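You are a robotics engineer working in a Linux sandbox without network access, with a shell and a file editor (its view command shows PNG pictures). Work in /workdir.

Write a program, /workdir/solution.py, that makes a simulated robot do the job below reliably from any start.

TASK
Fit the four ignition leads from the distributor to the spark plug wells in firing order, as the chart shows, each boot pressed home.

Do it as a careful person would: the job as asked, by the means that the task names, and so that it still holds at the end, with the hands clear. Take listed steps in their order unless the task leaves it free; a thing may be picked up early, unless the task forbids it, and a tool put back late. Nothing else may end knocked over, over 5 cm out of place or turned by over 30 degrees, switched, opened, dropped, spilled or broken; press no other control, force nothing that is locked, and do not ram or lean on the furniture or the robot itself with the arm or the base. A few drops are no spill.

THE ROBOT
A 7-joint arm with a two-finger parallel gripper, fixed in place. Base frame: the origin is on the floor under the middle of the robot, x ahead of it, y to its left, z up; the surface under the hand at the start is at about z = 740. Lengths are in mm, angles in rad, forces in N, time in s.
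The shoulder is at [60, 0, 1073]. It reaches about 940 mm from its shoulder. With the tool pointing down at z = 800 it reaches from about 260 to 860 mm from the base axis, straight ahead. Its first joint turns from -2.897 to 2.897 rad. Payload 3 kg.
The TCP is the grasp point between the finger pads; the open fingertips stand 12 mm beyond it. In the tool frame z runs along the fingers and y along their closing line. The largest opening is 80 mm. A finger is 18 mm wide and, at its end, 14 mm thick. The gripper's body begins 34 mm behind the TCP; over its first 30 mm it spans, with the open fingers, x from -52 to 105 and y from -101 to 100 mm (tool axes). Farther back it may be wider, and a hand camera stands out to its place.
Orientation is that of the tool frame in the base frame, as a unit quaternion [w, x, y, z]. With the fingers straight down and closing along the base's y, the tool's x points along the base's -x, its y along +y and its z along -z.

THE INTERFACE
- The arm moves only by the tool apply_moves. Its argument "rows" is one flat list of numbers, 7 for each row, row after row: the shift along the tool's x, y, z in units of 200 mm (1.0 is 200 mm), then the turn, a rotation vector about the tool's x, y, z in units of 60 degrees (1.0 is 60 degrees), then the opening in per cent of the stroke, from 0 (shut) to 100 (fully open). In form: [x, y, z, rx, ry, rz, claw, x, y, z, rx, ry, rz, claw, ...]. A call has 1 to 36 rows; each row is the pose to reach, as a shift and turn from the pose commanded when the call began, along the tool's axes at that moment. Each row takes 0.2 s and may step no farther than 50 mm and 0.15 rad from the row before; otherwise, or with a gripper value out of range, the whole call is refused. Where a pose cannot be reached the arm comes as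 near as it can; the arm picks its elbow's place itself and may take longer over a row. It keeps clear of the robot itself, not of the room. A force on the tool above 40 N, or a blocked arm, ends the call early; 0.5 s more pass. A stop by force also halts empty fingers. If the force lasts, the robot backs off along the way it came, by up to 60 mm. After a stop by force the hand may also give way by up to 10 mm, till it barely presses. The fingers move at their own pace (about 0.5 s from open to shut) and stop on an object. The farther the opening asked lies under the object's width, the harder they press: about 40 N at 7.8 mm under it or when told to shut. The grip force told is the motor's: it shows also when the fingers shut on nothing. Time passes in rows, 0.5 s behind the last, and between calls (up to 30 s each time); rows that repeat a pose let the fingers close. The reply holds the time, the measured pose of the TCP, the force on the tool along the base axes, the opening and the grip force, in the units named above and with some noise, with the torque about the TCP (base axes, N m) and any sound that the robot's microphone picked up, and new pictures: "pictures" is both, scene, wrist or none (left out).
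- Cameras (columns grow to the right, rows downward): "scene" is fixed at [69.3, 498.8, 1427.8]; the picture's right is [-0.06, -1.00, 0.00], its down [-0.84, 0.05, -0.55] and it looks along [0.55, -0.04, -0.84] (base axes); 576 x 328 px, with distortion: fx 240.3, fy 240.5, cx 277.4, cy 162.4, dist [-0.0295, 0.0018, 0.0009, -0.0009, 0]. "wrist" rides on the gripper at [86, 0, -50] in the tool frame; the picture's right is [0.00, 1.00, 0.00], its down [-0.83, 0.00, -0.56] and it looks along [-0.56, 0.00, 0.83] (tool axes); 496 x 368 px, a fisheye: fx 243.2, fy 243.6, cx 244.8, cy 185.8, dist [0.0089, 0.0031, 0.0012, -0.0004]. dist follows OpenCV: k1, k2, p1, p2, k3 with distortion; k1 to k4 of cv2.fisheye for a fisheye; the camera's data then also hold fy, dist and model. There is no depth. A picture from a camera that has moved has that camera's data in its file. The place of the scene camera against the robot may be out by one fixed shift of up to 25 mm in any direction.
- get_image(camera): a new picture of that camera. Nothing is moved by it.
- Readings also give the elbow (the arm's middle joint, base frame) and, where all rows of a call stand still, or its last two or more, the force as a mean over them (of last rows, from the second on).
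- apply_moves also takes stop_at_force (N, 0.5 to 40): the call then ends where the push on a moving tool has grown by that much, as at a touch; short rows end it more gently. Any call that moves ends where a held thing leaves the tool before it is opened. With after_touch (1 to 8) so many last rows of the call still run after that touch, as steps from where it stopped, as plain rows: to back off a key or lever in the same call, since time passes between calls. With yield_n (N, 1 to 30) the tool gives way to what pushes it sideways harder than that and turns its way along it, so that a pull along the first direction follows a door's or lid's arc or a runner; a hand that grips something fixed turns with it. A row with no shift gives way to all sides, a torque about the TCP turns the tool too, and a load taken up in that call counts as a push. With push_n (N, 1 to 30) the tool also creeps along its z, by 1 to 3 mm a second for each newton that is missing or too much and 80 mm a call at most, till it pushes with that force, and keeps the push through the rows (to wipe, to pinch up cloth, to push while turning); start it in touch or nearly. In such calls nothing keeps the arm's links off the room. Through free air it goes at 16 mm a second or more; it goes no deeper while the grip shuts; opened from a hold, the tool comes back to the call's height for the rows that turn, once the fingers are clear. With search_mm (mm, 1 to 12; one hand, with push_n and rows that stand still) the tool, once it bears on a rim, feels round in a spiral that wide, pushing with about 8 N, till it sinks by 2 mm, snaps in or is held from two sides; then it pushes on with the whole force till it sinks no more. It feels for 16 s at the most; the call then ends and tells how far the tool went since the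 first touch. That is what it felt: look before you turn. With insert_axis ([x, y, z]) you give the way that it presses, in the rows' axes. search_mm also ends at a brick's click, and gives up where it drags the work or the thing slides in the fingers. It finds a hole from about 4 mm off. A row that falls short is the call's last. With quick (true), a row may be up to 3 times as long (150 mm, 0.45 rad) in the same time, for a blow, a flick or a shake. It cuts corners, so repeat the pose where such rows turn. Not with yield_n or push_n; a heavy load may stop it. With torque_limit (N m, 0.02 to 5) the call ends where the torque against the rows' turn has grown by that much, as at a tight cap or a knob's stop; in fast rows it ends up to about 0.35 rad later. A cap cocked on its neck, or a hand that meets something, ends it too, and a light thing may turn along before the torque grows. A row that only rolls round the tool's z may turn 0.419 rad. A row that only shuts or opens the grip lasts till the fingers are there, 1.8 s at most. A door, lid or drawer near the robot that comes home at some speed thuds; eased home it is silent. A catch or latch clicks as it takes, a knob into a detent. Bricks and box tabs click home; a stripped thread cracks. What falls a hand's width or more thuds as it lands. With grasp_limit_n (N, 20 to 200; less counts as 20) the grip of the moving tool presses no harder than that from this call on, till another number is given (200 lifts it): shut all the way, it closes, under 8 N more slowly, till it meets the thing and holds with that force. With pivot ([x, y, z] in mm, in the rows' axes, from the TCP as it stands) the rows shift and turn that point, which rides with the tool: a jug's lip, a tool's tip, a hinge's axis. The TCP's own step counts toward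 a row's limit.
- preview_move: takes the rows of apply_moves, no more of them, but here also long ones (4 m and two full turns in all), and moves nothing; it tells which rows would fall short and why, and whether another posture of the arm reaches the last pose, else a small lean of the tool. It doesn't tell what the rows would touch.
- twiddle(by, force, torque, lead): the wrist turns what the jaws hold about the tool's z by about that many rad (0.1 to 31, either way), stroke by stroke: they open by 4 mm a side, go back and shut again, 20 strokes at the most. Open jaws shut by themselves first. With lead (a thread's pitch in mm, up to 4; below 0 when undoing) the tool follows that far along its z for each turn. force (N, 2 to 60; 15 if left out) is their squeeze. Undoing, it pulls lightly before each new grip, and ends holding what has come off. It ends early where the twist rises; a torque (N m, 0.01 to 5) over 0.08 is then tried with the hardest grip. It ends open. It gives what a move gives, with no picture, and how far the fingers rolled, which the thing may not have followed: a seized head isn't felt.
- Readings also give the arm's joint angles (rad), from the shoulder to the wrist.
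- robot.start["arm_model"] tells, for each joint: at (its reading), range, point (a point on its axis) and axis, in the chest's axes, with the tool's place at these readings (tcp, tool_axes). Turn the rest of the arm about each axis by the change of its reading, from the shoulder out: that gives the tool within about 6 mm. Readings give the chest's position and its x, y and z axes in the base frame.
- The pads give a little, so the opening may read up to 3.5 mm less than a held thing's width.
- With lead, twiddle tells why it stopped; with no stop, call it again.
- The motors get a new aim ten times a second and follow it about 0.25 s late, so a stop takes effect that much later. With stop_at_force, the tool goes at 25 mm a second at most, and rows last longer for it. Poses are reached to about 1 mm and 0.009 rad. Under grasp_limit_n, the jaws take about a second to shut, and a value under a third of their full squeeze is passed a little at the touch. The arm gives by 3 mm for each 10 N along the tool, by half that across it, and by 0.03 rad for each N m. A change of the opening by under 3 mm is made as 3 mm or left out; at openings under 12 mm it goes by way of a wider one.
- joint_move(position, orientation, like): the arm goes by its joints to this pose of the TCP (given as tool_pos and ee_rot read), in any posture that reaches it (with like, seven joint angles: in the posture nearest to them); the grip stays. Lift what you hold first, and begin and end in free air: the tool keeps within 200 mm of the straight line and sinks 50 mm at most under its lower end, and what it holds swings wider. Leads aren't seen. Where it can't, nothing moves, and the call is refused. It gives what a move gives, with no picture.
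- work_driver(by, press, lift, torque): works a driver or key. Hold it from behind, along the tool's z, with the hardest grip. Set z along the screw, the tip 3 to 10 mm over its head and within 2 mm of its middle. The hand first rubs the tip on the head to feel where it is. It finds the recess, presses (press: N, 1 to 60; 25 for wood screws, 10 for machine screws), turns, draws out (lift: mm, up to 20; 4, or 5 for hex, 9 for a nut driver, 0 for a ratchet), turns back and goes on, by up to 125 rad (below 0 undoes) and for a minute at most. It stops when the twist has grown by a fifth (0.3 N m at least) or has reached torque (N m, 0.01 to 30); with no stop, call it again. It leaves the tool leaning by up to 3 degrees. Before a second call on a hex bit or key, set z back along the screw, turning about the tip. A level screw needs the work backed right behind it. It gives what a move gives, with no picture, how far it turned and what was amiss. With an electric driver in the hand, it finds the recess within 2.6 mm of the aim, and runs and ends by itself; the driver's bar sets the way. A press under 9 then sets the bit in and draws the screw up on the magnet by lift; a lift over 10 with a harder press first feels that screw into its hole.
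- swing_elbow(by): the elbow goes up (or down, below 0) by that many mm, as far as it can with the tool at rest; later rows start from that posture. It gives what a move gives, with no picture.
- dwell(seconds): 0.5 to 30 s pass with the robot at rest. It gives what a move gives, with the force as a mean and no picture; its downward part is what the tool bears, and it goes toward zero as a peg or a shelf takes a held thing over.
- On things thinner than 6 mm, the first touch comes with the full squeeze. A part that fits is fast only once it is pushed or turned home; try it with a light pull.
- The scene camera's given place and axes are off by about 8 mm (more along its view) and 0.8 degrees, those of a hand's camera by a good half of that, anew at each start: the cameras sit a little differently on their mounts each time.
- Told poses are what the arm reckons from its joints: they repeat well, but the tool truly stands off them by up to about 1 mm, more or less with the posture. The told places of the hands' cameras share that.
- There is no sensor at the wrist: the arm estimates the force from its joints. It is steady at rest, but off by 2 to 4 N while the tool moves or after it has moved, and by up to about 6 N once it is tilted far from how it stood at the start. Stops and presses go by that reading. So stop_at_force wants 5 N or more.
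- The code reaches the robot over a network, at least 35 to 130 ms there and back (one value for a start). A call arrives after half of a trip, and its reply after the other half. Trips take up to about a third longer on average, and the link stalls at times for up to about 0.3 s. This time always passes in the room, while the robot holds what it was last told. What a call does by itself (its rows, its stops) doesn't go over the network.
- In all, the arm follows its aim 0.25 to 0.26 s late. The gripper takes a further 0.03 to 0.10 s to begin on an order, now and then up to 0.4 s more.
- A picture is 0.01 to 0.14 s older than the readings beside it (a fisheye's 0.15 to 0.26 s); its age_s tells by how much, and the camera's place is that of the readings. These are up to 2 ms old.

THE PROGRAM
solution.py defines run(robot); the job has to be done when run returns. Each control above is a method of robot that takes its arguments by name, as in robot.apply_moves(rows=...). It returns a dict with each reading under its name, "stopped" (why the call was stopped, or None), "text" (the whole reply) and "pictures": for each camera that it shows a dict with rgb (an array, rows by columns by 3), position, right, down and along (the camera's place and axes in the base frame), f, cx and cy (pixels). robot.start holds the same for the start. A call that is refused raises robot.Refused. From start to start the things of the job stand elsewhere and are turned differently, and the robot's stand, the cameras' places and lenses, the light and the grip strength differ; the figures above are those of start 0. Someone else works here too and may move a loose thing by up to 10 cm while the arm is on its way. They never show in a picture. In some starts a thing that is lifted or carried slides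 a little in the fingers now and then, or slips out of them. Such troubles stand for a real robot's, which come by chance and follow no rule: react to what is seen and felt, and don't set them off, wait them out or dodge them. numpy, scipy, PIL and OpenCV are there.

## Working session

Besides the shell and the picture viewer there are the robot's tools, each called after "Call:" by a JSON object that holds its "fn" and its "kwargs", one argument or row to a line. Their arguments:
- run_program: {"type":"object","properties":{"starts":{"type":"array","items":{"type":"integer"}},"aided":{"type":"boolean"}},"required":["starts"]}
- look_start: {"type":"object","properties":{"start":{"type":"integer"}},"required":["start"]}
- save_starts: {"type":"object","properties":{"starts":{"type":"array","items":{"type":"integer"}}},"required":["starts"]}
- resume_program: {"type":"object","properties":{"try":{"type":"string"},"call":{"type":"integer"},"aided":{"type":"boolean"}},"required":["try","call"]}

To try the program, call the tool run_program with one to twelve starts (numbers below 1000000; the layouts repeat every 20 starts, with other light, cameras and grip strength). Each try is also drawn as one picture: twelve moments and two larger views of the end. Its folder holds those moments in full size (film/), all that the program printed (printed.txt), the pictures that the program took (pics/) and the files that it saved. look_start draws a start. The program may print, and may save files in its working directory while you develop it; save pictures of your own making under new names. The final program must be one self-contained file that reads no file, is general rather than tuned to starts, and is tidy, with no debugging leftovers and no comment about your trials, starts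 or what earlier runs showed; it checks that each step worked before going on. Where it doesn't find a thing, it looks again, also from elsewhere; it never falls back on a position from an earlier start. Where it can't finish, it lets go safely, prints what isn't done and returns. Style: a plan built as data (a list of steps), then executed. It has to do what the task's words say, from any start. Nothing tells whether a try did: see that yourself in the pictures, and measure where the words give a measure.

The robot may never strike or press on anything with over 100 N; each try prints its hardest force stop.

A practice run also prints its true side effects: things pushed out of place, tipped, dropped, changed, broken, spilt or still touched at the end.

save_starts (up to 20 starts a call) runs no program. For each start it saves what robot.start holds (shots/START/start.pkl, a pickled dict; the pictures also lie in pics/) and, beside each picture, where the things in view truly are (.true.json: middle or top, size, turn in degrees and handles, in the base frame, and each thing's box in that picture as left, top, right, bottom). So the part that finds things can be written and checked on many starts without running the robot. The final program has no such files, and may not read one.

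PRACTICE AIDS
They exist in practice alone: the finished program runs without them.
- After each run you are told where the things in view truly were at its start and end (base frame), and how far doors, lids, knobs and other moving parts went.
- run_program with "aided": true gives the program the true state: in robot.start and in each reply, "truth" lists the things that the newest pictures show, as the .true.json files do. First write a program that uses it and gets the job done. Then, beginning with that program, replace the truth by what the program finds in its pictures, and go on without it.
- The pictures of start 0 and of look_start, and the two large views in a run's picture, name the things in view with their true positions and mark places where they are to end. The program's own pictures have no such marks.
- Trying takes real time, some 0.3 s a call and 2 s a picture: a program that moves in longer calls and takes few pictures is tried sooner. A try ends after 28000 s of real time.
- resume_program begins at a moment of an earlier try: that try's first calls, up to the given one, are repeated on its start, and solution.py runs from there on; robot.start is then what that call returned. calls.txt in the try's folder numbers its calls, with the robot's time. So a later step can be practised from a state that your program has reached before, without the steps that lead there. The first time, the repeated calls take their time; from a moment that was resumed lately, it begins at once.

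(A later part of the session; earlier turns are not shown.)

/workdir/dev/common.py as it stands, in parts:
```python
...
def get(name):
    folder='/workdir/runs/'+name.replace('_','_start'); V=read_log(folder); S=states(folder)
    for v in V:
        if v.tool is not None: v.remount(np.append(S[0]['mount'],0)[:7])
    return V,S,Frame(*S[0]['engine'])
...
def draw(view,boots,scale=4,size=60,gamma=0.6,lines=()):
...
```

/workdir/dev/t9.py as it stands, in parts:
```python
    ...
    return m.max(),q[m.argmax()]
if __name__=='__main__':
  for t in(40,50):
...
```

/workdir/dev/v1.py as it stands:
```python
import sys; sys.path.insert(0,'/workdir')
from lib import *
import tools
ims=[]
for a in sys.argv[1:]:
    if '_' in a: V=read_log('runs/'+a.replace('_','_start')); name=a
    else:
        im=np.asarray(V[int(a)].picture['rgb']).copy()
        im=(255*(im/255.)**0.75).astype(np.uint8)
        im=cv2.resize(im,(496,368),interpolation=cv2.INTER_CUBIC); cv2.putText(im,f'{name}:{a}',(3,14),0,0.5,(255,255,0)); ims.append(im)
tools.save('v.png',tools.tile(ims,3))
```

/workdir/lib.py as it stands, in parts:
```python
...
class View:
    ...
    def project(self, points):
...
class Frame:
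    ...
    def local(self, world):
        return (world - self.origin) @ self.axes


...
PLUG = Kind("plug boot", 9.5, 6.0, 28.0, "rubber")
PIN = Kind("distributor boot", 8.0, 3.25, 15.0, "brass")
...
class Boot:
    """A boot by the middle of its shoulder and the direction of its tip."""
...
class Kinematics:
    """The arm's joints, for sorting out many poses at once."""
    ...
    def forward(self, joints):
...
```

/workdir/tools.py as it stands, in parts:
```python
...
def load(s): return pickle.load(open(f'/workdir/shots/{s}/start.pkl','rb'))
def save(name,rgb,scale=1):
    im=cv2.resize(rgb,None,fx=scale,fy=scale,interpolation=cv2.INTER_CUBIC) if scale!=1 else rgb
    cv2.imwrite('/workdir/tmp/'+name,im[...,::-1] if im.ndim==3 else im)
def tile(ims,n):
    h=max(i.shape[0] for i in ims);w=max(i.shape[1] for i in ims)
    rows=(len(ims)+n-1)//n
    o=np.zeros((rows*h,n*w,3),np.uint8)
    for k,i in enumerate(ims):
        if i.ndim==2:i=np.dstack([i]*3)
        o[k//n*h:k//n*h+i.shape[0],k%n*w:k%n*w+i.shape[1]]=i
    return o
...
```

```bash
cd /workdir && grep -n -A22 -m1 "2.62  0.17 -8.85" runs/013_start8/notes.txt | cut -c1-215; grep -E "^[0-9]+ (4[6-9][0-9])\." runs/013_start8/calls.txt | tr '\n' ';'; grep -E "^[0-9]+ (8[0-9])\." runs/013_start2/calls.txt | tr '\n' ';'; cd dev; python - <<'E'
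from common import *
V,S,E=get('013_8')
for i,v in enumerate(V):
    if 455<v.t<500: print(i,v.t,[(t['centre'],t['tilt'],t['yaw']) for t in v.truth if 'spark' in t['name'] and t['centre'][2]>800])
print(tools.load(8)['arm_model']['range'])
E
```

```text
367:  try [ 2.62  0.17 -8.85]
368-   mv 474.90 [444.1 277.4 816.9] err [ 0.1 -0.2 23.3] F [-2.4 -0.6  3.6] w 17.80 q [ 0.66  0.58 -0.19  1.9   0.43  1.46 -2.92] stopped in row 10: the force on the tool changed by as much as was asked; the comman
369-  press [ 0.3  0.  11.3] 0 [-2.4 -0.6  3.6]
370-   mv 476.80 [444.2 277.2 816.9] err [-0.1 -0.1 22.8] F [-2.7 -0.1  3.6] w 17.80 q [ 0.65  0.58 -0.18  1.91  0.43  1.46 -2.92] stopped in row 7: the force on the tool changed by as much as was asked; the command
371-  press [ 0.2 -0.1 10.8] 0 [-2.7 -0.1  3.6]
372-   mv 478.10 [444.1 277.1 839.7] err [-0.8  0.3  0. ] F [-1.7  0.1  2.5] w 23.80 q [ 0.65  0.58 -0.18  1.91  0.43  1.46 -2.92]  
373-   mv 478.90 [444.7 277.8 840. ] err [-0.43 -0.14 -0.29] F [-3.  -0.3  0.6] w 23.80 q [ 0.66  0.56 -0.18  1.93  0.43  1.42 -2.91]  
374-   mv 480.20 [444.3 277.7 839.7] err [0.2 0.2 0.3] F [-2.2 -0.3  0.9] w 17.80 q [ 0.66  0.56 -0.18  1.93  0.42  1.42 -2.91]  
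375-   mv 482.30 [444.5 277.9 817.2] err [ 0.   0.  22.3] F [-2.9  0.4  1.1] w 17.80 q [ 0.66  0.56 -0.18  1.93  0.42  1.42 -2.91] stopped in row 8: the force on the tool changed by as much as was asked; the command
376-  press [-0.3  0.1 10.3] 0 [-2.9  0.4  1.1]
377-   mv 483.60 [444.5 277.9 839.5] err [ 0.   1.  -0.2] F [-2.   0.8  0.5] w 23.80 q [ 0.66  0.56 -0.18  1.93  0.42  1.42 -2.91]  
378-   mv 484.40 [444.7 277.8 839.5] err [ 0.57 -0.53 -0.04] F [-2.5  0.1  0.5] w 23.80 q [ 0.65  0.56 -0.18  1.93  0.42  1.42 -2.91]  
379-   mv 485.70 [445.3 277.3 839.5] err [0. 0. 0.] F [-2.4 -0.2  0.7] w 17.80 q [ 0.65  0.56 -0.18  1.93  0.42  1.42 -2.91]  
380-   mv 487.80 [445.3 277.3 817.2] err [ 0.   0.1 21.8] F [-2.8 -0.2  2.4] w 17.80 q [ 0.65  0.56 -0.17  1.92  0.41  1.42 -2.91] stopped in row 7: the force on the tool changed by as much as was asked; the command
381-  press [ 0.46 -0.52  9.85] 0 [-2.8 -0.2  2.4]
382-   mv 489.10 [445.3 277.4 839. ] err [0.3 0.3 0.1] F [-2.6  0.1  1.1] w 23.70 q [ 0.65  0.56 -0.17  1.92  0.41  1.42 -2.9 ]  
383-   mv 489.90 [444.7 277.9 839. ] err [-0.03  0.35 -0.94] F [-2.8  0.2  2.6] w 23.70 q [ 0.65  0.56 -0.17  1.93  0.41  1.42 -2.9 ]  
384-   mv 491.20 [444.7 278.2 838.1] err [0.4 0.  0.4] F [-2.4 -0.3  2.2] w 17.80 q [ 0.65  0.56 -0.17  1.92  0.41  1.42 -2.9 ]  
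385-   mv 492.40 [445.1 278.2 838.5] err [0. 0. 0.] F [-2.3 -0.3  2.1] w 26.90 q [ 0.65  0.56 -0.17  1.92  0.41  1.42 -2.9 ]  
386-   mv 494.40 [514.6 278.9 866.8] err [-0.05 -0.84  0.4 ] F [-0.7  1.4  1.7] w 26.90 q [ 0.57  0.67 -0.16  1.64  0.38  1.59 -2.89]  
387-  TROUBLE the boot is not home yet
388-   pic 75 wrist seat the third lead's plug boot
389-   pic 76 scene seat the third lead's plug boot
264 461.1 s apply_moves;265 463.7 s apply_moves;266 466.6 s apply_moves;267 469.5 s apply_moves;268 472.4 s apply_moves;269 474.9 s apply_moves;270 476.8 s apply_moves;271 478.1 s apply_moves;272 478.9 s apply_moves;273 480.2 s apply_moves;274 482.3 s apply_moves;275 483.6 s apply_moves;276 484.4 s apply_moves;277 485.7 s apply_moves;278 487.8 s apply_moves;279 489.1 s apply_moves;280 489.9 s apply_moves;281 491.2 s apply_moves;282 492.4 s apply_moves;283 492.4 s preview_move;284 494.4 s apply_moves;285 494.4 s get_image;286 494.5 s get_image;287 495.6 s apply_moves;288 495.7 s preview_move;289 497.6 s apply_moves;290 499.9 s joint_move;49 81.0 s joint_move;50 82.8 s joint_move;51 84.1 s joint_move;52 85.1 s joint_move;53 85.4 s get_image;54 85.5 s get_image;55 87.2 s apply_moves;74 456.0 [([439.0, 277.0, 848.0], 1, 92.0), ([263.0, 451.0, 813.0], 0, -23.0), ([379.0, 335.0, 813.0], 0, -22.0)]
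75 494.4 [([438.0, 278.0, 823.0], 2, 93.0), ([263.0, 451.0, 813.0], 0, -23.0), ([379.0, 335.0, 813.0], 0, -22.0)]
76 494.4 [([438.0, 278.0, 823.0], 2, 93.0), ([263.0, 451.0, 813.0], 0, -23.0), ([379.0, 335.0, 813.0], 0, -22.0)]
[[-2.86234, 2.86234], [-1.72788, 1.72788], [-2.86234, 2.86234], [0.10472, 3.03687], [-2.86234, 2.86234], [-0.57596, 3.12414], [-3.64774, 2.07694]]
```

```bash
cd /workdir/dev; python - <<'E'
from common import *
for s,a,b in ((2,[0.43,-0.2,-1.02,2.07,-0.18,1.19,0.3],[1.04,0.47,-1.86,2.05,0.47,1.27,0.84]),):
    K=Kinematics(tools.load(s)); q=np.linspace(a,b,7); P,A,pts,_=K.forward(q)
    print(P.round(),pts[:,3].round(),K.mast)
for s,q in ((8,[-1.57,0.75,1.92,2.09,-0.71,1.4,-3.15]),(8,[-1.76,0.49,1.98,2.12,-0.48,1.26,-2.5]),(0,[-1.26,0.73,1.83,2.01,-0.71,1.41,-3.16]),(2,[1.15,0.49,-1.95,2.1,0.47,1.27,-0.36])):
    K=Kinematics(tools.load(s)); print(s,K.forward(np.array([q]))[2][:,3].round(),K.mast)
E
cd ..; grep -B5 -A9 -m1 refused runs/013_start0/notes.txt | cut -c1-170; grep -B5 -A2 -m1 refused runs/013_start8/notes.txt | cut -c1-170
```

```text
[[ 476. -316. 1114.]
 [ 474. -315. 1080.]
 [ 471. -316. 1060.]
 [ 468. -318. 1053.]
 [ 468. -321. 1060.]
 [ 471. -321. 1081.]
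 [ 477. -316. 1115.]] [[  71.  -72. 1391.]
 [ 103.  -63. 1391.]
 [ 131.  -47. 1388.]
 [ 154.  -25. 1385.]
 [ 172.    2. 1379.]
 [ 184.   32. 1373.]
 [ 190.   65. 1365.]] [-157.  150.]
8 [[ 138. -195. 1323.]] [-157.  150.]
8 [[ 112. -132. 1367.]] [-157.  150.]
0 [[ 196. -161. 1323.]] [-157.  150.]
2 [[ 180.   80. 1366.]] [-157.  150.]
   mv 139.40 [ 567.4  143.4 1114.9] err [ 0.31 -1.49  0.5 ] F [-0.8 -0.1 -0.1] w 11.30 q [ 0.26 -0.09  0.01  2.06  0.01  1.18 -0.34]  
  move cost 0.00 alpha 45 [ 8.2  0.  18.8] [297, -7, 306] h-177 t[0, -7] -> [-129, 5, 19] h-128 t[0, -45] q [-1.26  0.73  1.83  2.01 -0.71  1.41 -3.16]
   mv 140.50 [ 567.6  142.6 1115.5] err [ 0.11  0.34 -0.46] F [-1.2  0.4  0. ] w 11.30 q [ 0.26 -0.09  0.01  2.06  0.01  1.18 -0.34]  
   mv 142.50 [ 567.6  142.4 1115.4] err [-0.52  0.71 -0.14] F [-0.5 -0.7 -0.4] w 11.30 q [-0.18 -0.1   0.44  2.06  0.04  1.18 -1.2 ]  
   mv 144.60 [ 567.6  142.2 1115.4] err [-0.15  0.77 -0.13] F [-1.  -1.  -0.3] w 11.30 q [-0.71 -0.16  0.94  2.06  0.14  1.18 -2.12]  
   refused [-1.43  0.42  1.86  2.04 -0.42  1.25 -2.53]
   refused [-1.26  0.73  1.83  2.01 -0.71  1.41 -3.16]
   mv 145.90 [ 566.9  143.6 1114.9] err [-0.05 -0.53  0.4 ] F [-0.1 -1.7  0.4] w 11.30 q [-0.65 -0.15  0.88  2.06  0.13  1.18 -2.1 ]  
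   refused [-1.26  0.73  1.83  2.01 -0.71  1.41 -3.16]
   mv 147.10 [ 566.5  143.5 1115.1] err [ 0.11  0.71 -0.11] F [-1.   0.5  0.2] w 11.30 q [-0.65 -0.15  0.89  2.06  0.13  1.18 -2.1 ]  
   mv 150.00 [ 567.7  141.9 1115.4] err [-0.1  0.3  0.1] F [ 0.1  0.1 -1.2] w 11.70 q [-1.25  0.75  1.84  2.01 -0.73  1.42 -3.15]  
   mv 157.90 [ 248.2  445.8 1115.4] err [ 79.9 -47.5  -0.9] F [-0.5 -2.  -0.7] w 11.30 q [ 0.08  0.66  1.37  1.6  -0.65  2.21 -3.15]  
   mv 160.30 [ 248.2  445.8 1115.4] err [ 0.65 -0.08  0.3 ] F [-0.8 -1.7 -0.3] w 11.30 q [ 0.28  0.67  1.38  1.58 -0.66  2.22 -3.14]  
   pic 30 wrist seat the first lead's plug boot
  hang ahead/left/up [ -29.    67.4 -127.7] tilt 24
   mv 71.70 [ 560.3   27.2 1114.8] err [ 2.06  1.62 -0.13] F [-1.3 -0.9  1.6] w 11.50 q [ 0.07 -0.16 -0.01  2.13 -0.01  1.18 -0.39]  
  move cost 11.90 alpha 40 [ 7.3  0.  19.1] [367, -79, 305] h171 t[0, -5] -> [-128, 4, 20] h-128 t[0, -40] q [-1.57  0.75  1.92  2.09 -0.71  1.4  -3.15]
   mv 72.70 [ 562.8   28.6 1114.8] err [-0.36  0.22 -0.23] F [-1.  -0.9  1.4] w 11.50 q [ 0.07 -0.16 -0.01  2.13 -0.01  1.18 -0.39]  
   mv 74.70 [ 562.7   28.6 1114.8] err [-0.07 -0.14  0.27] F [-1.1 -0.4  1.2] w 11.50 q [-0.38 -0.18  0.41  2.14  0.07  1.17 -1.27]  
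   mv 76.70 [ 562.6   28.7 1114.8] err [ 0.02  0.31 -0.13] F [-0.5  0.   2.3] w 11.50 q [-0.94 -0.28  0.92  2.14  0.24  1.19 -2.22]  
   refused [-1.76  0.49  1.98  2.12 -0.48  1.26 -2.5 ]
   refused [-1.57  0.75  1.92  2.09 -0.71  1.4  -3.15]
   mv 77.80 [ 562.7   28.5 1114.8] err [-0.14  0.05 -0.23] F [-0.3 -0.3  0.7] w 11.50 q [-0.9  -0.27  0.89  2.14  0.22  1.18 -2.2 ]  
```

```bash
cd /workdir; grep -m12 "found" runs/013_start2/notes.txt; grep -m10 "found" runs/013_start0/notes.txt; cat > dev/v2.py <<'E'
"""v2.py run_start state_index pic_offsets... : draws a logged state over pictures (offsets from the state's picture count)"""
from common import *
ims=[]
def overlay(v,s,scale=1.3):
    im=cv2.resize((255*(np.asarray(v.picture['rgb'])/255.)**0.7).astype(np.uint8),None,fx=scale,fy=scale,interpolation=cv2.INTER_CUBIC)
    for (boots,line),col in zip(s['leads'],((255,255,0),(0,255,255),(255,0,255),(0,255,0),(255,128,0),(255,255,255))):
        for p in v.project(line): cv2.circle(im,tuple(((p+.5)*scale).astype(int)),1,col,-1)
        for k,(sh,ax) in boots.items():
            b=Boot(PLUG if 'plug' in k else PIN,sh,ax); P=(v.project(np.array([b.tail,b.tip]))+.5)*scale
            cv2.line(im,*[tuple(p.astype(int)) for p in P],col,1)
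    return im
if __name__=='__main__':
    for a in sys.argv[1:]:
        if '_' in a: V,S,E=get(a); name=a
        elif a[0]=='s': s=S[int(a[1:])]
        elif a[0]=='t': s=min(S,key=lambda s:abs(V[s['n']-1].t-float(a[1:])))
        else:
            i=int(a) if int(a)>=0 else s['n']+int(a)
            im=overlay(V[i],s); cv2.putText(im,f'{name}:{i} t{V[i].t}',(3,14),0,0.5,(255,255,0)); ims.append(im)
    tools.save('v.png',tools.tile(ims,2))
E
sed -i "s/v.remount(np.append(S\[0\]\['mount'\],0)\[:7\])/v.remount(np.append(S[0]['mount'],0)[:7])/" dev/common.py; cd dev; python v2.py 013_2 s0 -3 -2 013_0 s0 -3 t1095 -1
```

```text
    found plug boot [333.8 -97.  -57.4] [ 0.22 -0.97  0.1 ] 0.88
    found distributor boot [ 184.9 -138.3  -58.1] [ 0.27 -0.96  0.09] 0.86
    found plug boot [ 143.5 -154.3  -58.3] [ 0.3  -0.95  0.05] 0.86
    found distributor boot [377.2 -85.8 -58.8] [ 0.21 -0.98  0.06] 0.86
    found distributor boot [-393.   -71.2  -63.1] [-0.11 -0.99  0.01] 0.85
    found plug boot [-306.1   22.2  -61.9] [ 0.54 -0.84  0.02] 0.83
    found distributor boot [-268.3   47.7  -62.4] [ 0.53 -0.85  0.05] 0.83
    found plug boot [-435.5  -69.5  -57.7] [-0.   -0.99  0.15] 0.83
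  TROUBLE the arm found no way
    found plug boot [324.3 -99.1 -56.3] [-0.63 -0.77  0.02] 0.89
    found distributor boot [ 408.  -158.5  -61.1] [-0.27 -0.96 -0.02] 0.85
    found plug boot [-306.7   22.2  -60.7] [ 0.55 -0.84  0.04] 0.84
    found distributor boot [ 202.6 -119.5  -58.8] [ 0.11 -0.99  0.06] 0.89
    found plug boot [-312.5 -108.   -56. ] [-0.25 -0.96  0.09] 0.88
    found plug boot [ 310.4 -138.3  -55.8] [-0.57 -0.82  0.08] 0.88
    found plug boot [ 156.7 -123.7  -58.2] [ 0.1  -0.99 -0.03] 0.87
    found distributor boot [-269. -118.  -59.] [-0.28 -0.96  0.04] 0.86
    found distributor boot [-329.   -28.8  -59.3] [-0.37 -0.93  0.05] 0.86
    found distributor boot [ 348.  -163.2  -59. ] [-0.64 -0.76  0.12] 0.83
    found plug boot [-371.1  -12.2  -57.1] [-0.34 -0.93  0.09] 0.82
    found plug boot [-320.4   -2.8  -60.8] [-0.43 -0.9   0.07] 0.50
    found distributor boot [-269.5 -119.   -59.3] [-0.27 -0.96  0.05] 0.87
```

View /workdir/tmp/v.png

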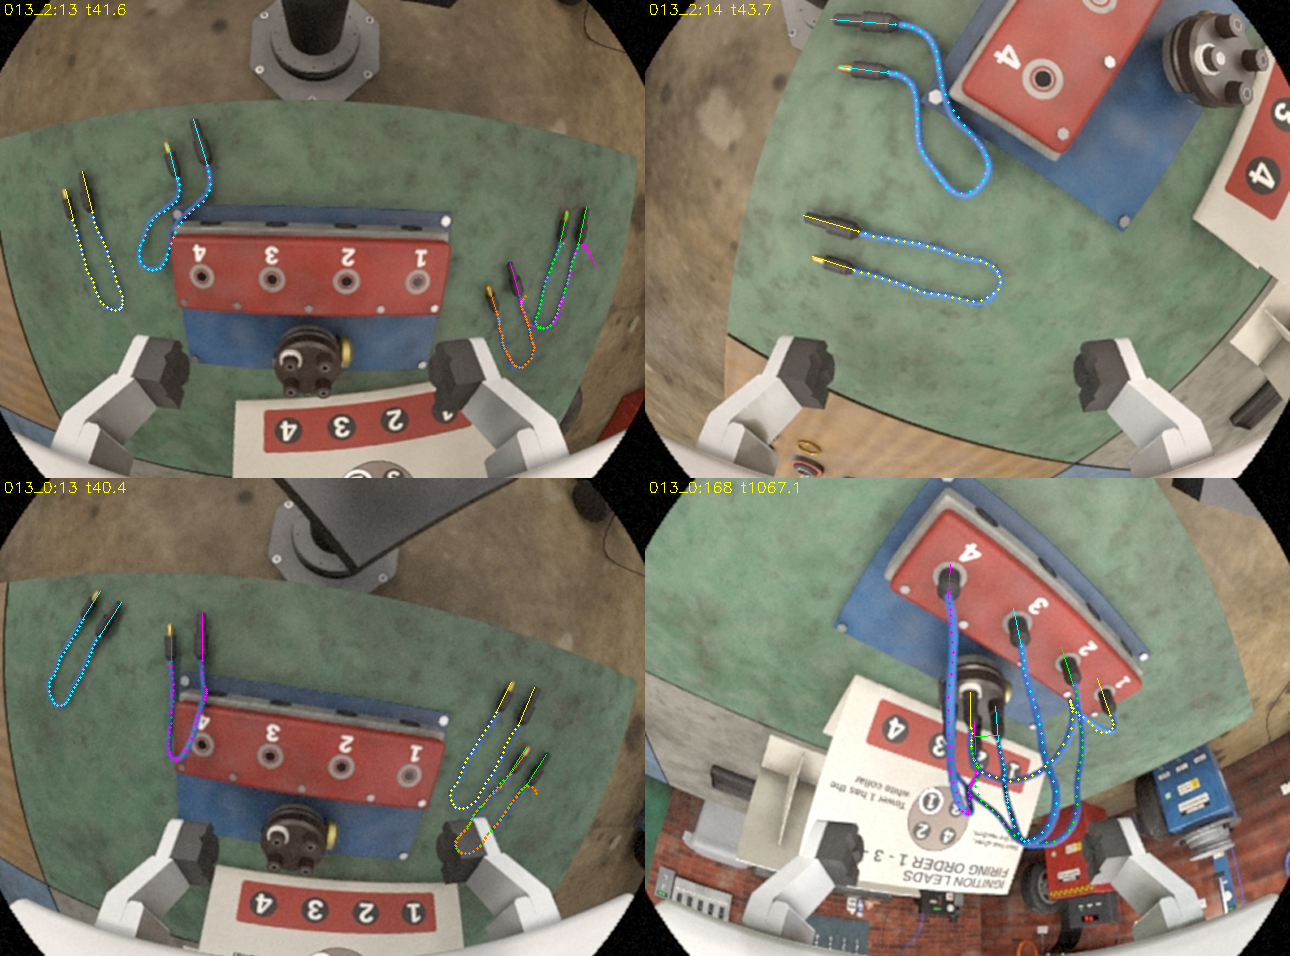

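```bash
cd /workdir/dev; cat > tr.py <<'E'
"""tr.py run_start t0 t1: truth of boots on/near the engine per picture (engine frame)"""
from common import *
V,S,E=get(sys.argv[1]); last=None
for i,v in enumerate(V):
    if float(sys.argv[2])<=v.t<=float(sys.argv[3]):
        s=sorted((t['name'][0],*E.local(np.array(t['centre'])).round().astype(int).tolist(),t['tilt']) for t in v.truth if 'boot' in t['name'] and abs(E.local(np.array(t['centre']))[0])<float((sys.argv+[230])[4]))
        s=[x for x in s if not ((x[0]=='s' and abs(x[3]-3)<=1 and x[4]<3) or (x[0]=='d' and abs(x[3]-36)<=1 and x[4]<3))]
        if s!=last: print(i,v.t,' '.join('%s(%d,%d,%d t%d)'%x for x in s))
        last=s
E
grep landing ../runs/013_start2/notes.txt; python tr.py 013_2 150 400; echo; python tr.py 013_0 155 300;echo; python tr.py 013_5 380 1030
```

```text
  landing [-82.  20.   0.]
  landing [86. 12.  0.]
  landing [78. 20.  0.]
31 160.6 d(-101,-83,239 t14) d(183,-131,-62 t90) s(-90,-33,290 t1) s(142,-153,-61 t90)
32 165.8 d(-101,-61,-17 t11) d(183,-131,-62 t90) s(-124,-1,38 t1) s(142,-153,-61 t90)
33 197.3 d(-106,-60,-17 t5) d(183,-131,-62 t90) s(142,-153,-61 t90)
41 250.8 d(-79,-23,32 t5) d(183,-131,-62 t90) s(142,-153,-61 t90)
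42 255.6 d(-54,-127,37 t13) d(183,-131,-62 t90) s(142,-153,-61 t90)
43 255.6 d(-53,-127,37 t13) d(183,-131,-62 t90) s(142,-153,-61 t90)
44 269.9 d(19,64,-53 t95) d(183,-131,-62 t90) s(142,-153,-61 t90)
52 317.4 d(-69,43,102 t113) d(183,-131,-62 t90) s(142,-153,-61 t90)
53 322.4 d(-9,-71,49 t91) d(183,-131,-62 t90) s(142,-153,-61 t90)
54 322.4 d(-8,-71,49 t91) d(183,-131,-62 t90) s(142,-153,-61 t90)
55 332.2 d(-50,-78,-54 t88) d(183,-131,-62 t90) s(142,-153,-61 t90)
63 384.4 d(19,98,54 t2) d(183,-131,-62 t90) s(142,-153,-61 t90)
65 399.4 d(183,-131,-62 t90) s(142,-153,-61 t90)

30 160.3 d(-111,58,178 t24) s(-125,-16,290 t6)
31 165.0 d(-133,59,18 t49) s(-125,1,39 t5)
32 190.2 d(-154,62,-37 t8)
44 245.2 
45 249.6 d(-154,62,-37 t8)
49 282.1 d(-83,-14,41 t11)
50 287.1 d(-33,34,57 t16)
52 295.0 d(-34,116,17 t80)

62 382.2 d(49,9,229 t11) s(108,-25,290 t3)
63 386.8 d(76,5,24 t16) s(126,2,40 t8)
64 415.4 d(83,9,23 t27)
72 469.0 d(-22,139,61 t1)
74 520.7 d(-19,137,41 t4)
101 676.0 d(-19,137,41 t4) d(31,25,202 t5) s(-21,-32,290 t3)
102 680.6 d(-19,137,41 t4) d(2,26,24 t15) s(-42,0,39 t2)
103 708.8 d(-18,138,41 t4) d(-2,24,24 t20) s(-41,1,8 t1)
115 782.2 d(-18,138,41 t4) d(-3,25,24 t21)
123 831.2 d(-18,138,42 t4) d(-3,25,24 t21)
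127 842.2 d(-18,137,42 t5) d(-3,25,24 t21)
135 895.3 d(-18,137,42 t4) d(-3,25,24 t21)
136 898.5 d(-18,138,42 t3) d(-4,24,24 t21)
137 908.9 d(-18,140,42 t4) d(17,135,58 t8)
139 936.4 d(-18,140,42 t4) d(0,121,31 t26)
145 962.2 d(-18,140,42 t4) d(16,120,31 t28)
146 968.4 d(-18,140,42 t4) d(3,53,9 t6)
150 997.5 d(-18,138,42 t4) d(3,53,9 t6)
151 1000.4 d(-20,97,36 t3) d(-18,137,44 t6) d(3,53,9 t6)
153 1010.1 d(3,53,9 t6) d(3,117,31 t96)
155 1014.4 d(2,116,22 t106) d(3,53,9 t6)
159 1022.8 d(2,116,22 t106) d(3,53,10 t6) d(12,160,93 t39)
160 1022.8 d(2,116,22 t106) d(3,53,9 t6) d(12,163,93 t40)
```

```bash
cd /workdir; python dev/v1.py 013_5 72 74 76 77 78 79; grep -A40 "third lead's distributor boot 1" runs/013_start5/notes.txt | grep -E "standout|pic"; grep -A30 "STEP check all boots 0" runs/013_start0/notes.txt | grep -E "standout"; grep -A30 "STEP check all boots 0" runs/013_start8/notes.txt | grep -E "standout"
```

```text
   pic 76 wrist seat the third lead's distributor boot
   pic 77 wrist seat the third lead's distributor boot
   pic 78 wrist seat the third lead's distributor boot
   pic 79 wrist seat the third lead's distributor boot
   pic 80 wrist seat the third lead's distributor boot
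   pic 81 wrist seat the third lead's distributor boot
    standout plug boot -0.25 0.71 3.09
    standout distributor boot -0.50 0.77 2.92
    standout plug boot 0.25 0.76 2.60
    standout distributor boot -1.25 0.29 3.00
    standout plug boot 1.00 0.64 1.92
    standout distributor boot 0.75 0.29 3.08
   pic 82 wrist seat the fourth lead's plug boot
   pic 83 wrist seat the fourth lead's plug boot
   pic 84 wrist seat the fourth lead's plug boot
   pic 85 wrist seat the fourth lead's plug boot
   pic 86 wrist seat the fourth lead's plug boot
    standout plug boot -1.00 0.60 1.90
    standout distributor boot -0.75 0.73 2.26
    standout plug boot -0.50 0.75 2.12
    standout distributor boot -0.75 0.69 2.25
    standout plug boot 0.25 0.63 1.87
    standout distributor boot -1.25 0.40 2.03
    standout plug boot -1.50 0.67 2.11
    standout distributor boot -4.00 0.14 2.04
    standout plug boot 0.50 0.63 1.89
    standout distributor boot -0.50 0.55 2.33
    standout plug boot 0.00 0.67 2.10
    standout distributor boot 0.25 0.71 2.32
    standout plug boot 0.50 0.69 1.87
    standout distributor boot 0.00 0.28 2.10
    standout plug boot 0.25 0.74 2.08
    standout distributor boot -0.75 0.41 2.10
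```

View /workdir/tmp/v.png

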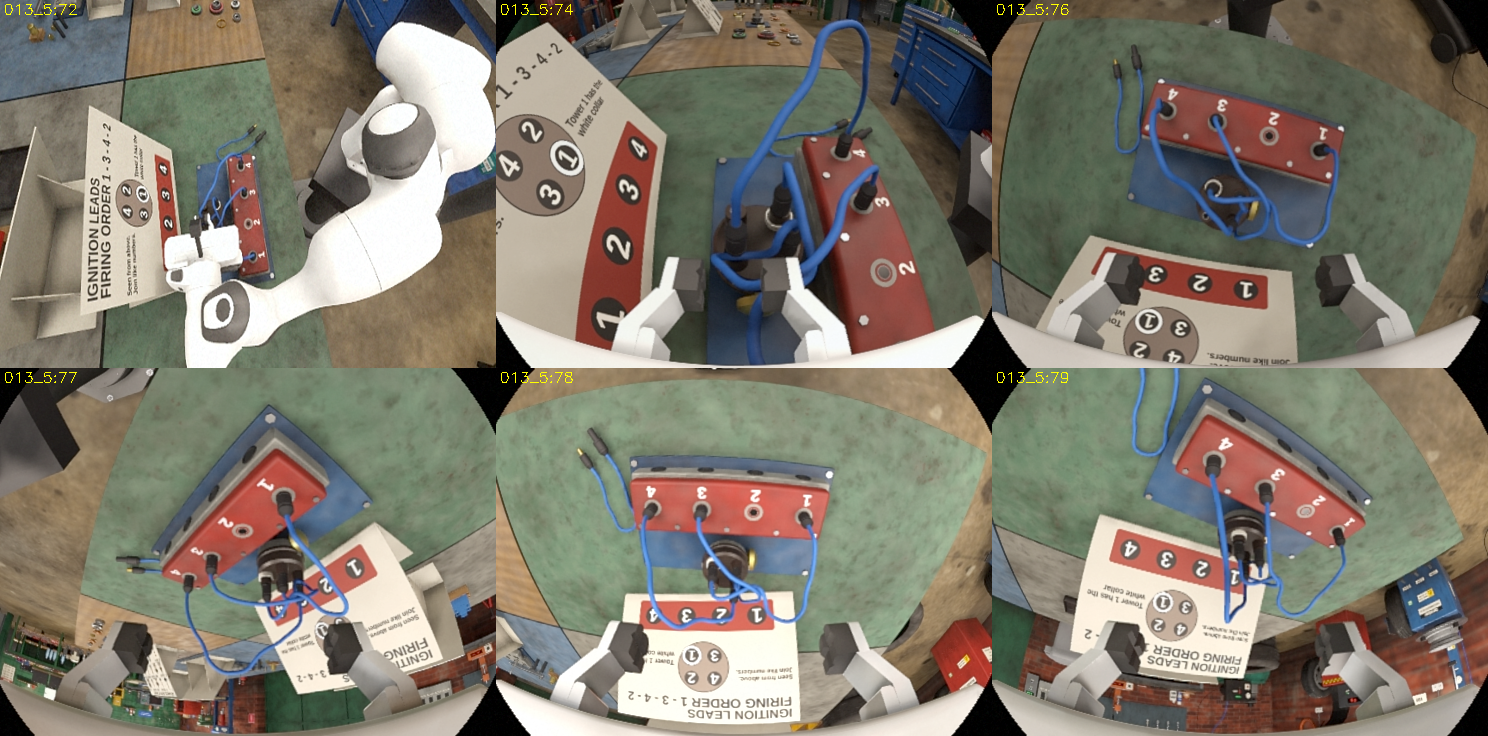

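```bash
cd /workdir; awk '/fourth lead.s distributor boot 1/{f=1} f' runs/013_start5/notes.txt | grep -v -E "pic|standout|found|preview" | tail -n +22 | cut -c1-185 | sed -E 's/ +/ /g' | head -60
```

```text
 truth free est-true [-6.76 -3.01 2.35] tilt 30.21 21 yaw 7.00
 free [-0.18 6.97 4.84] [ 0.22 -0.45 -0.86] gap 1.36 2
 truth free est-true [-6.76 -3.01 2.35] tilt 30.21 21 yaw 7.00
 options 341 47.61 458 0.00
 mv 893.20 [399.1 490.1 991.1] err [0. 0. 0.1] F [ 0.8 -0.6 2.1] w 31.90 q [ 0.88 0.23 0.09 1.99 -0.03 0.93 -0.59] 
 move cost 49.37 alpha 50 [ 9.9 0. 17.8] [-3, 18, 38] h38 t[-8, -21] -> [25, 143, 45] h135 t[0, -50] q [ 1.5 0.18 -0.46 2.43 0.95 0.42 -1.23]
 mv 895.30 [326.6 445.7 893.2] err [0.69 0.04 0.36] F [-2. 0.5 -0.9] w 31.90 q [ 1.55 0.19 -0.51 2.42 0.96 0.43 -1.25] 
 ready [0.53]
 mv 896.70 [325.2 473.3 861.6] err [ 1.09 -1.59 2.55] F [-0.2 -5.9 7.6] w 28.80 q [ 1.53 0.32 -0.44 2.33 1.09 0.41 -1.31] 
 mv 898.50 [324.6 485.1 848.1] err [-0.7 0.56 -0.51] F [ 0.5 -3.5 6.2] w 28.90 q [ 1.51 0.39 -0.41 2.28 1.12 0.42 -1.33] 
 mv 899.90 [323.9 485.7 847.6] err [ 2. -0.4 1.8] F [ 2.2 -3.4 8.6] w 14.80 q [ 1.5 0.38 -0.41 2.28 1.13 0.42 -1.33] 
 mv 907.60 [433.3 554. 878.8] err [-2.7 1.9 25.5] F [1.3 1.1 1.2] w 14.80 q [ 0.94 1.04 -0.28 0.95 0.8 1.88 -2.48] 
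 mv 908.90 [433.3 554. 878.8] err [-0.24 0.05 0.52] F [1.7 1. 3. ] w 14.80 q [ 0.96 1.09 -0.32 0.94 0.83 1.87 -2.5 ] 
 truth held est-true [ 3.33 -0.06 0.4 ] tilt 0.17 8 yaw 101.00
 mv 911.40 [433.8 554. 863.2] err [0.4 0.52 9.61] F [0.6 1.7 3.6] w 14.80 q [ 0.95 1.11 -0.31 0.92 0.83 1.86 -2.5 ] stopped in row 9: the force on the tool changed by as much as
 try [-0.36 -0.42 0.62]
 mv 914.20 [432.9 554. 864.2] err [-0.25 -0.58 8.26] F [0.9 1.9 3.8] w 14.80 q [ 0.94 1.1 -0.3 0.93 0.83 1.86 -2.5 ] stopped in row 10: the force on the tool changed by as muc
 try [1.62 0.62 0.41]
 mv 917.00 [435.9 554. 864.2] err [0.4 0.01 8.72] F [-0.7 1.7 3.1] w 14.80 q [ 0.96 1.07 -0.31 0.98 0.8 1.81 -2.52] stopped in row 10: the force on the tool changed by as muc
 try [-3.96 -0.16 0.42]
 mv 919.90 [431.5 554. 863.5] err [ 1.39 -0.27 8.48] F [1.5 0.9 2.7] w 14.80 q [ 0.91 1.14 -0.26 0.87 0.83 1.9 -2.48] stopped in row 11: the force on the tool changed by as muc
 try [2.89 0.16 0.31]
 mv 922.80 [431.4 554. 863.4] err [-1.3 0.93 0.95] F [-0.7 2.2 6.5] w 14.80 q [ 0.9 1.17 -0.25 0.84 0.82 1.91 -2.48] 
 try [ 6. -0.88 -7.2 ]
 mv 925.30 [430.1 554.9 845.5] err [ 1.5 -1.8 6.05] F [ 0.4 -1.7 17.4] w 14.50 q [ 0.89 1.19 -0.24 0.83 0.82 1.9 -2.49] 
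 press [ 0.18 -0.79 -5.94] 0 [ 0.4 -1.7 17.4]
 mv 928.30 [431.6 553.1 851.5] err [-0.1 0.3 1.8] F [0.9 0.5 2.5] w 21.30 q [ 0.89 1.18 -0.24 0.84 0.82 1.89 -2.5 ] 
 mv 929.40 [433.3 554. 859.8] err [-1.14 -0.02 -9.48] F [0.3 0.2 2.8] w 21.30 q [ 0.93 1.13 -0.27 0.93 0.78 1.82 -2.5 ] 
 mv 930.70 [432.2 554. 850.3] err [0.2 1.3 0.5] F [0.8 1.2 2.6] w 0.00 q [ 0.93 1.13 -0.26 0.92 0.78 1.82 -2.5 ] 
 mv 932.10 [432.4 555.3 843.8] err [-0.1 -0.5 6.87] F [-2.6 -3.6 16.6] w 0.00 q [ 0.93 1.13 -0.26 0.92 0.78 1.82 -2.5 ] 
 press [-0.97 0.65 -5.11] 0 [-2.6 -3.6 16.6]
 mv 934.40 [432.3 554.8 850.7] err [ 0.5 0.1 -0.4] F [1.1 0.1 2.4] w 23.80 q [ 0.93 1.13 -0.26 0.92 0.78 1.82 -2.5 ] 
 mv 936.40 [464.4 555.3 918.3] err [-0.94 0.19 -7.2 ] F [-0.1 1.7 1.6] w 24.00 q [ 0.8 1.32 -0.18 0.42 0.77 2.06 -2.31] 
 TROUBLE the boot is not home yet
 mv 937.60 [463.5 555.5 911.1] err [-0.1 0.1 0.3] F [0. 1.8 1.6] w 24.00 q [ 0.8 1.32 -0.18 0.42 0.77 2.06 -2.31] 
 mv 939.40 [463.4 555.6 951.4] err [-0.7 -1.1 0.3] F [1.7 1.3 1.3] w 24.00 q [ 0.79 1.25 -0.14 0.44 0.75 2.09 -2.28] 
STEP seat the fourth lead's distributor boot 2 939.40
 mv 941.20 [ 445.8 531.7 1114.1] err [ 0.05 -0.28 0.13] F [0.1 2.4 0.8] w 24.00 q [ 0.69 0.99 0.13 0.51 0.59 2.21 -2.12] 
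 mv 944.80 [ 413.5 544. 1061.6] err [-0.04 0.28 0.31] F [ 1.2 -0.1 1.7] w 24.00 q [ 0.99 0.82 0. 0.81 -0. 2.03 0. ] 
 mv 946.30 [ 413.5 544.3 1061.9] err [ 0. -0.2 -0.3] F [ 1.6 -0.6 2. ] w 80.00 q [ 0.99 0.82 0. 0.81 -0. 2.03 0. ] 
 mv 948.70 [ 329.9 554.6 1065.7] err [ 0.25 -0.33 0.03] F [ 1.5 -1.4 1.2] w 80.00 q [ 1.21 0.36 -0.03 1.57 -0.22 1.45 0.79] 
 mv 950.60 [ 200.6 490.7 1034.8] err [-0.17 0.16 0.53] F [-0.8 -1.9 0.5] w 80.00 q [ 1.33 -0.11 0.04 2.33 -0.44 0.87 1.57] 
 mv 953.90 [ 277.6 419. 1091.1] err [ 0.23 -0.57 0.46] F [-1. -0.3 0.7] w 80.00 q [ 1.07 -0.24 0.01 2.29 0.01 1.1 -0.01] 
 mv 956.50 [ 389.5 359.7 1039.1] err [0.27 0.56 0.31] F [-0.2 -0.8 0.6] w 80.00 q [ 0.79 -0.19 0.01 2.4 0.19 0.83 -1.04] 
 mv 961.10 [ 288. 511. 1115.3] err [-0.11 -0.18 0.46] F [-0.2 0.3 -0.3] w 80.00 q [0.93 0.01 0.17 1.95 0.18 1.2 1.49] 
 mv 962.20 [288. 511. 987.1] err [0.09 0.12 0.67] F [ 0.2 -0.1 2.4] w 80.00 q [1.09 0.13 0.02 2.13 0.22 0.89 1.43] 
 mv 967.10 [ 376.9 465.6 1115.3] err [0.25 0.14 0.86] F [-0.5 0.8 1.1] w 80.00 q [ 0.87 -0.01 0.06 1.98 0.18 1.13 -1.36] 
 mv 968.40 [376.9 465.6 959.6] err [ 0.05 -0.36 0.24] F [-0.7 1.4 1.4] w 80.00 q [ 0.85 0.17 0.09 2.18 0.23 0.76 -1.43] 
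 mv 970.10 [ 377.1 465.2 1115.3] err [ 0.26 -0.5 0.06] F [ 0. -0.7 0.7] w 80.00 q [ 0.82 -0.01 0.1 1.98 0.19 1.13 -1.36] 
 mv 974.30 [388.2 532.9 999. ] err [ 0.36 0.01 -0.25] F [ 0. -0.6 0.2] w 80.00 q [ 1. 0.3 0.02 1.86 -0. 0.98 1.26] 
 mv 978.60 [ 454.4 474.6 1115.3] err [ 0.29 0.12 -0.24] F [-0.2 0.3 -0.3] w 80.00 q [ 0.74 0.13 0.1 1.82 0.15 1.1 -1.01] 
 mv 979.70 [454.4 474.6 991.6] err [0.79 0.42 0.59] F [-0.6 -0.6 0.2] w 80.00 q [ 0.8 0.24 0.05 1.99 0.18 0.81 -1.06] 
 free [-53.3 90.1 3.7] [-0.67 -0.74 -0.07] gap 57.87 1
 truth free est-true [ -5.3 18.8 -30.1] tilt 85.79 0 yaw 173.00
 free [-53.3 90.1 3.7] [-0.67 -0.74 -0.07] gap 77.71 1
 truth free est-true [ -5.3 18.8 -30.1] tilt 85.79 0 yaw 173.00
 options 0 999 0 999
 options 28 29.90 352 0.00
 options 359 17.94 409 0.00
 options 459 30.67 413 0.00
```

```bash
cd /workdir; for a in "0 third" "2 first" ; do set -- $a; grep -A40 -m1 "$2 lead's distributor boot 0" runs/013_start$1/notes.txt | grep -E "found|free"; done; grep -A50 -m1 "fourth lead's distributor boot 1" runs/013_start5/notes.txt | grep -E "found|free";  grep -A50 -m1 "first lead's distributor boot 1" runs/013_start0/notes.txt | grep -E "found|free"; cd dev; cat > t21.py <<'E'
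from common import *
ims=[]
for name,t in (('013_0',745),('013_2',215),('013_5',870)):
    V,S,E=get(name); s=min(S,key=lambda s:abs(V[s['n']-1].t-t))
    b=[Boot(PIN,*l[0][PIN.name]) for l in s['leads'] if PIN.name in l[0] and -1<l[0][PIN.name][1][2]<-.5][-1]
    ims+=[draw(v,[b],scale=2.5,size=50) if 0 else cv2.resize(draw(v,[b],3,45),(250,250)) for v in V[s['n']-6:s['n']]]
tools.save('v.png',tools.tile(ims,6))
E
python t21.py
```

```text
    found distributor boot [84.7 23.2  8.4] [-0.08 -0.1  -0.99] 0.66
  free [84.6 22.2 -5.6] [-0.05 -0.05 -1.  ] gap 6.88 1
  truth free est-true [-0.76 -0.06 -6.3 ] tilt 3.95 3 yaw 90.00
    found distributor boot [-121.1  -47.   -19.1] [-0.32  0.39 -0.87] 0.63
    found distributor boot [-84.6 -48.2  -3.1] [ 0.52  0.35 -0.78] 0.56
  free [-127.8  -39.8  -29.5] [-0.41  0.42 -0.81] gap 4.31 2
  truth free est-true [ 9.8 11.3  7. ] tilt 35.96 5 yaw -176.00
    found distributor boot [-2.9 14.6 22.7] [ 0.27 -0.46 -0.85] 0.71
  free [-0.18  6.97  4.84] [ 0.22 -0.45 -0.86] gap 110.39 1
  truth free est-true [-6.76 -3.01  2.35] tilt 30.21 21 yaw 7.00
    found distributor boot [-2.9 14.6 22.7] [ 0.27 -0.46 -0.85] 0.71
    found distributor boot [-43.9 110.4  -0.1] [-0.4  -0.43 -0.81] 0.51
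  free [-0.18  6.97  4.84] [ 0.22 -0.45 -0.86] gap 1.36 2
  truth free est-true [-6.76 -3.01  2.35] tilt 30.21 21 yaw 7.00
    found distributor boot [-141.6   44.3  -45.4] [ 0.43 -0.47 -0.77] 0.66
  free [-132.    36.1  -59.8] [ 0.46 -0.44 -0.77] gap 10.33 1
  truth free est-true [ -2.6 -18.1  -4. ] tilt 39.44 8 yaw 85.00
```

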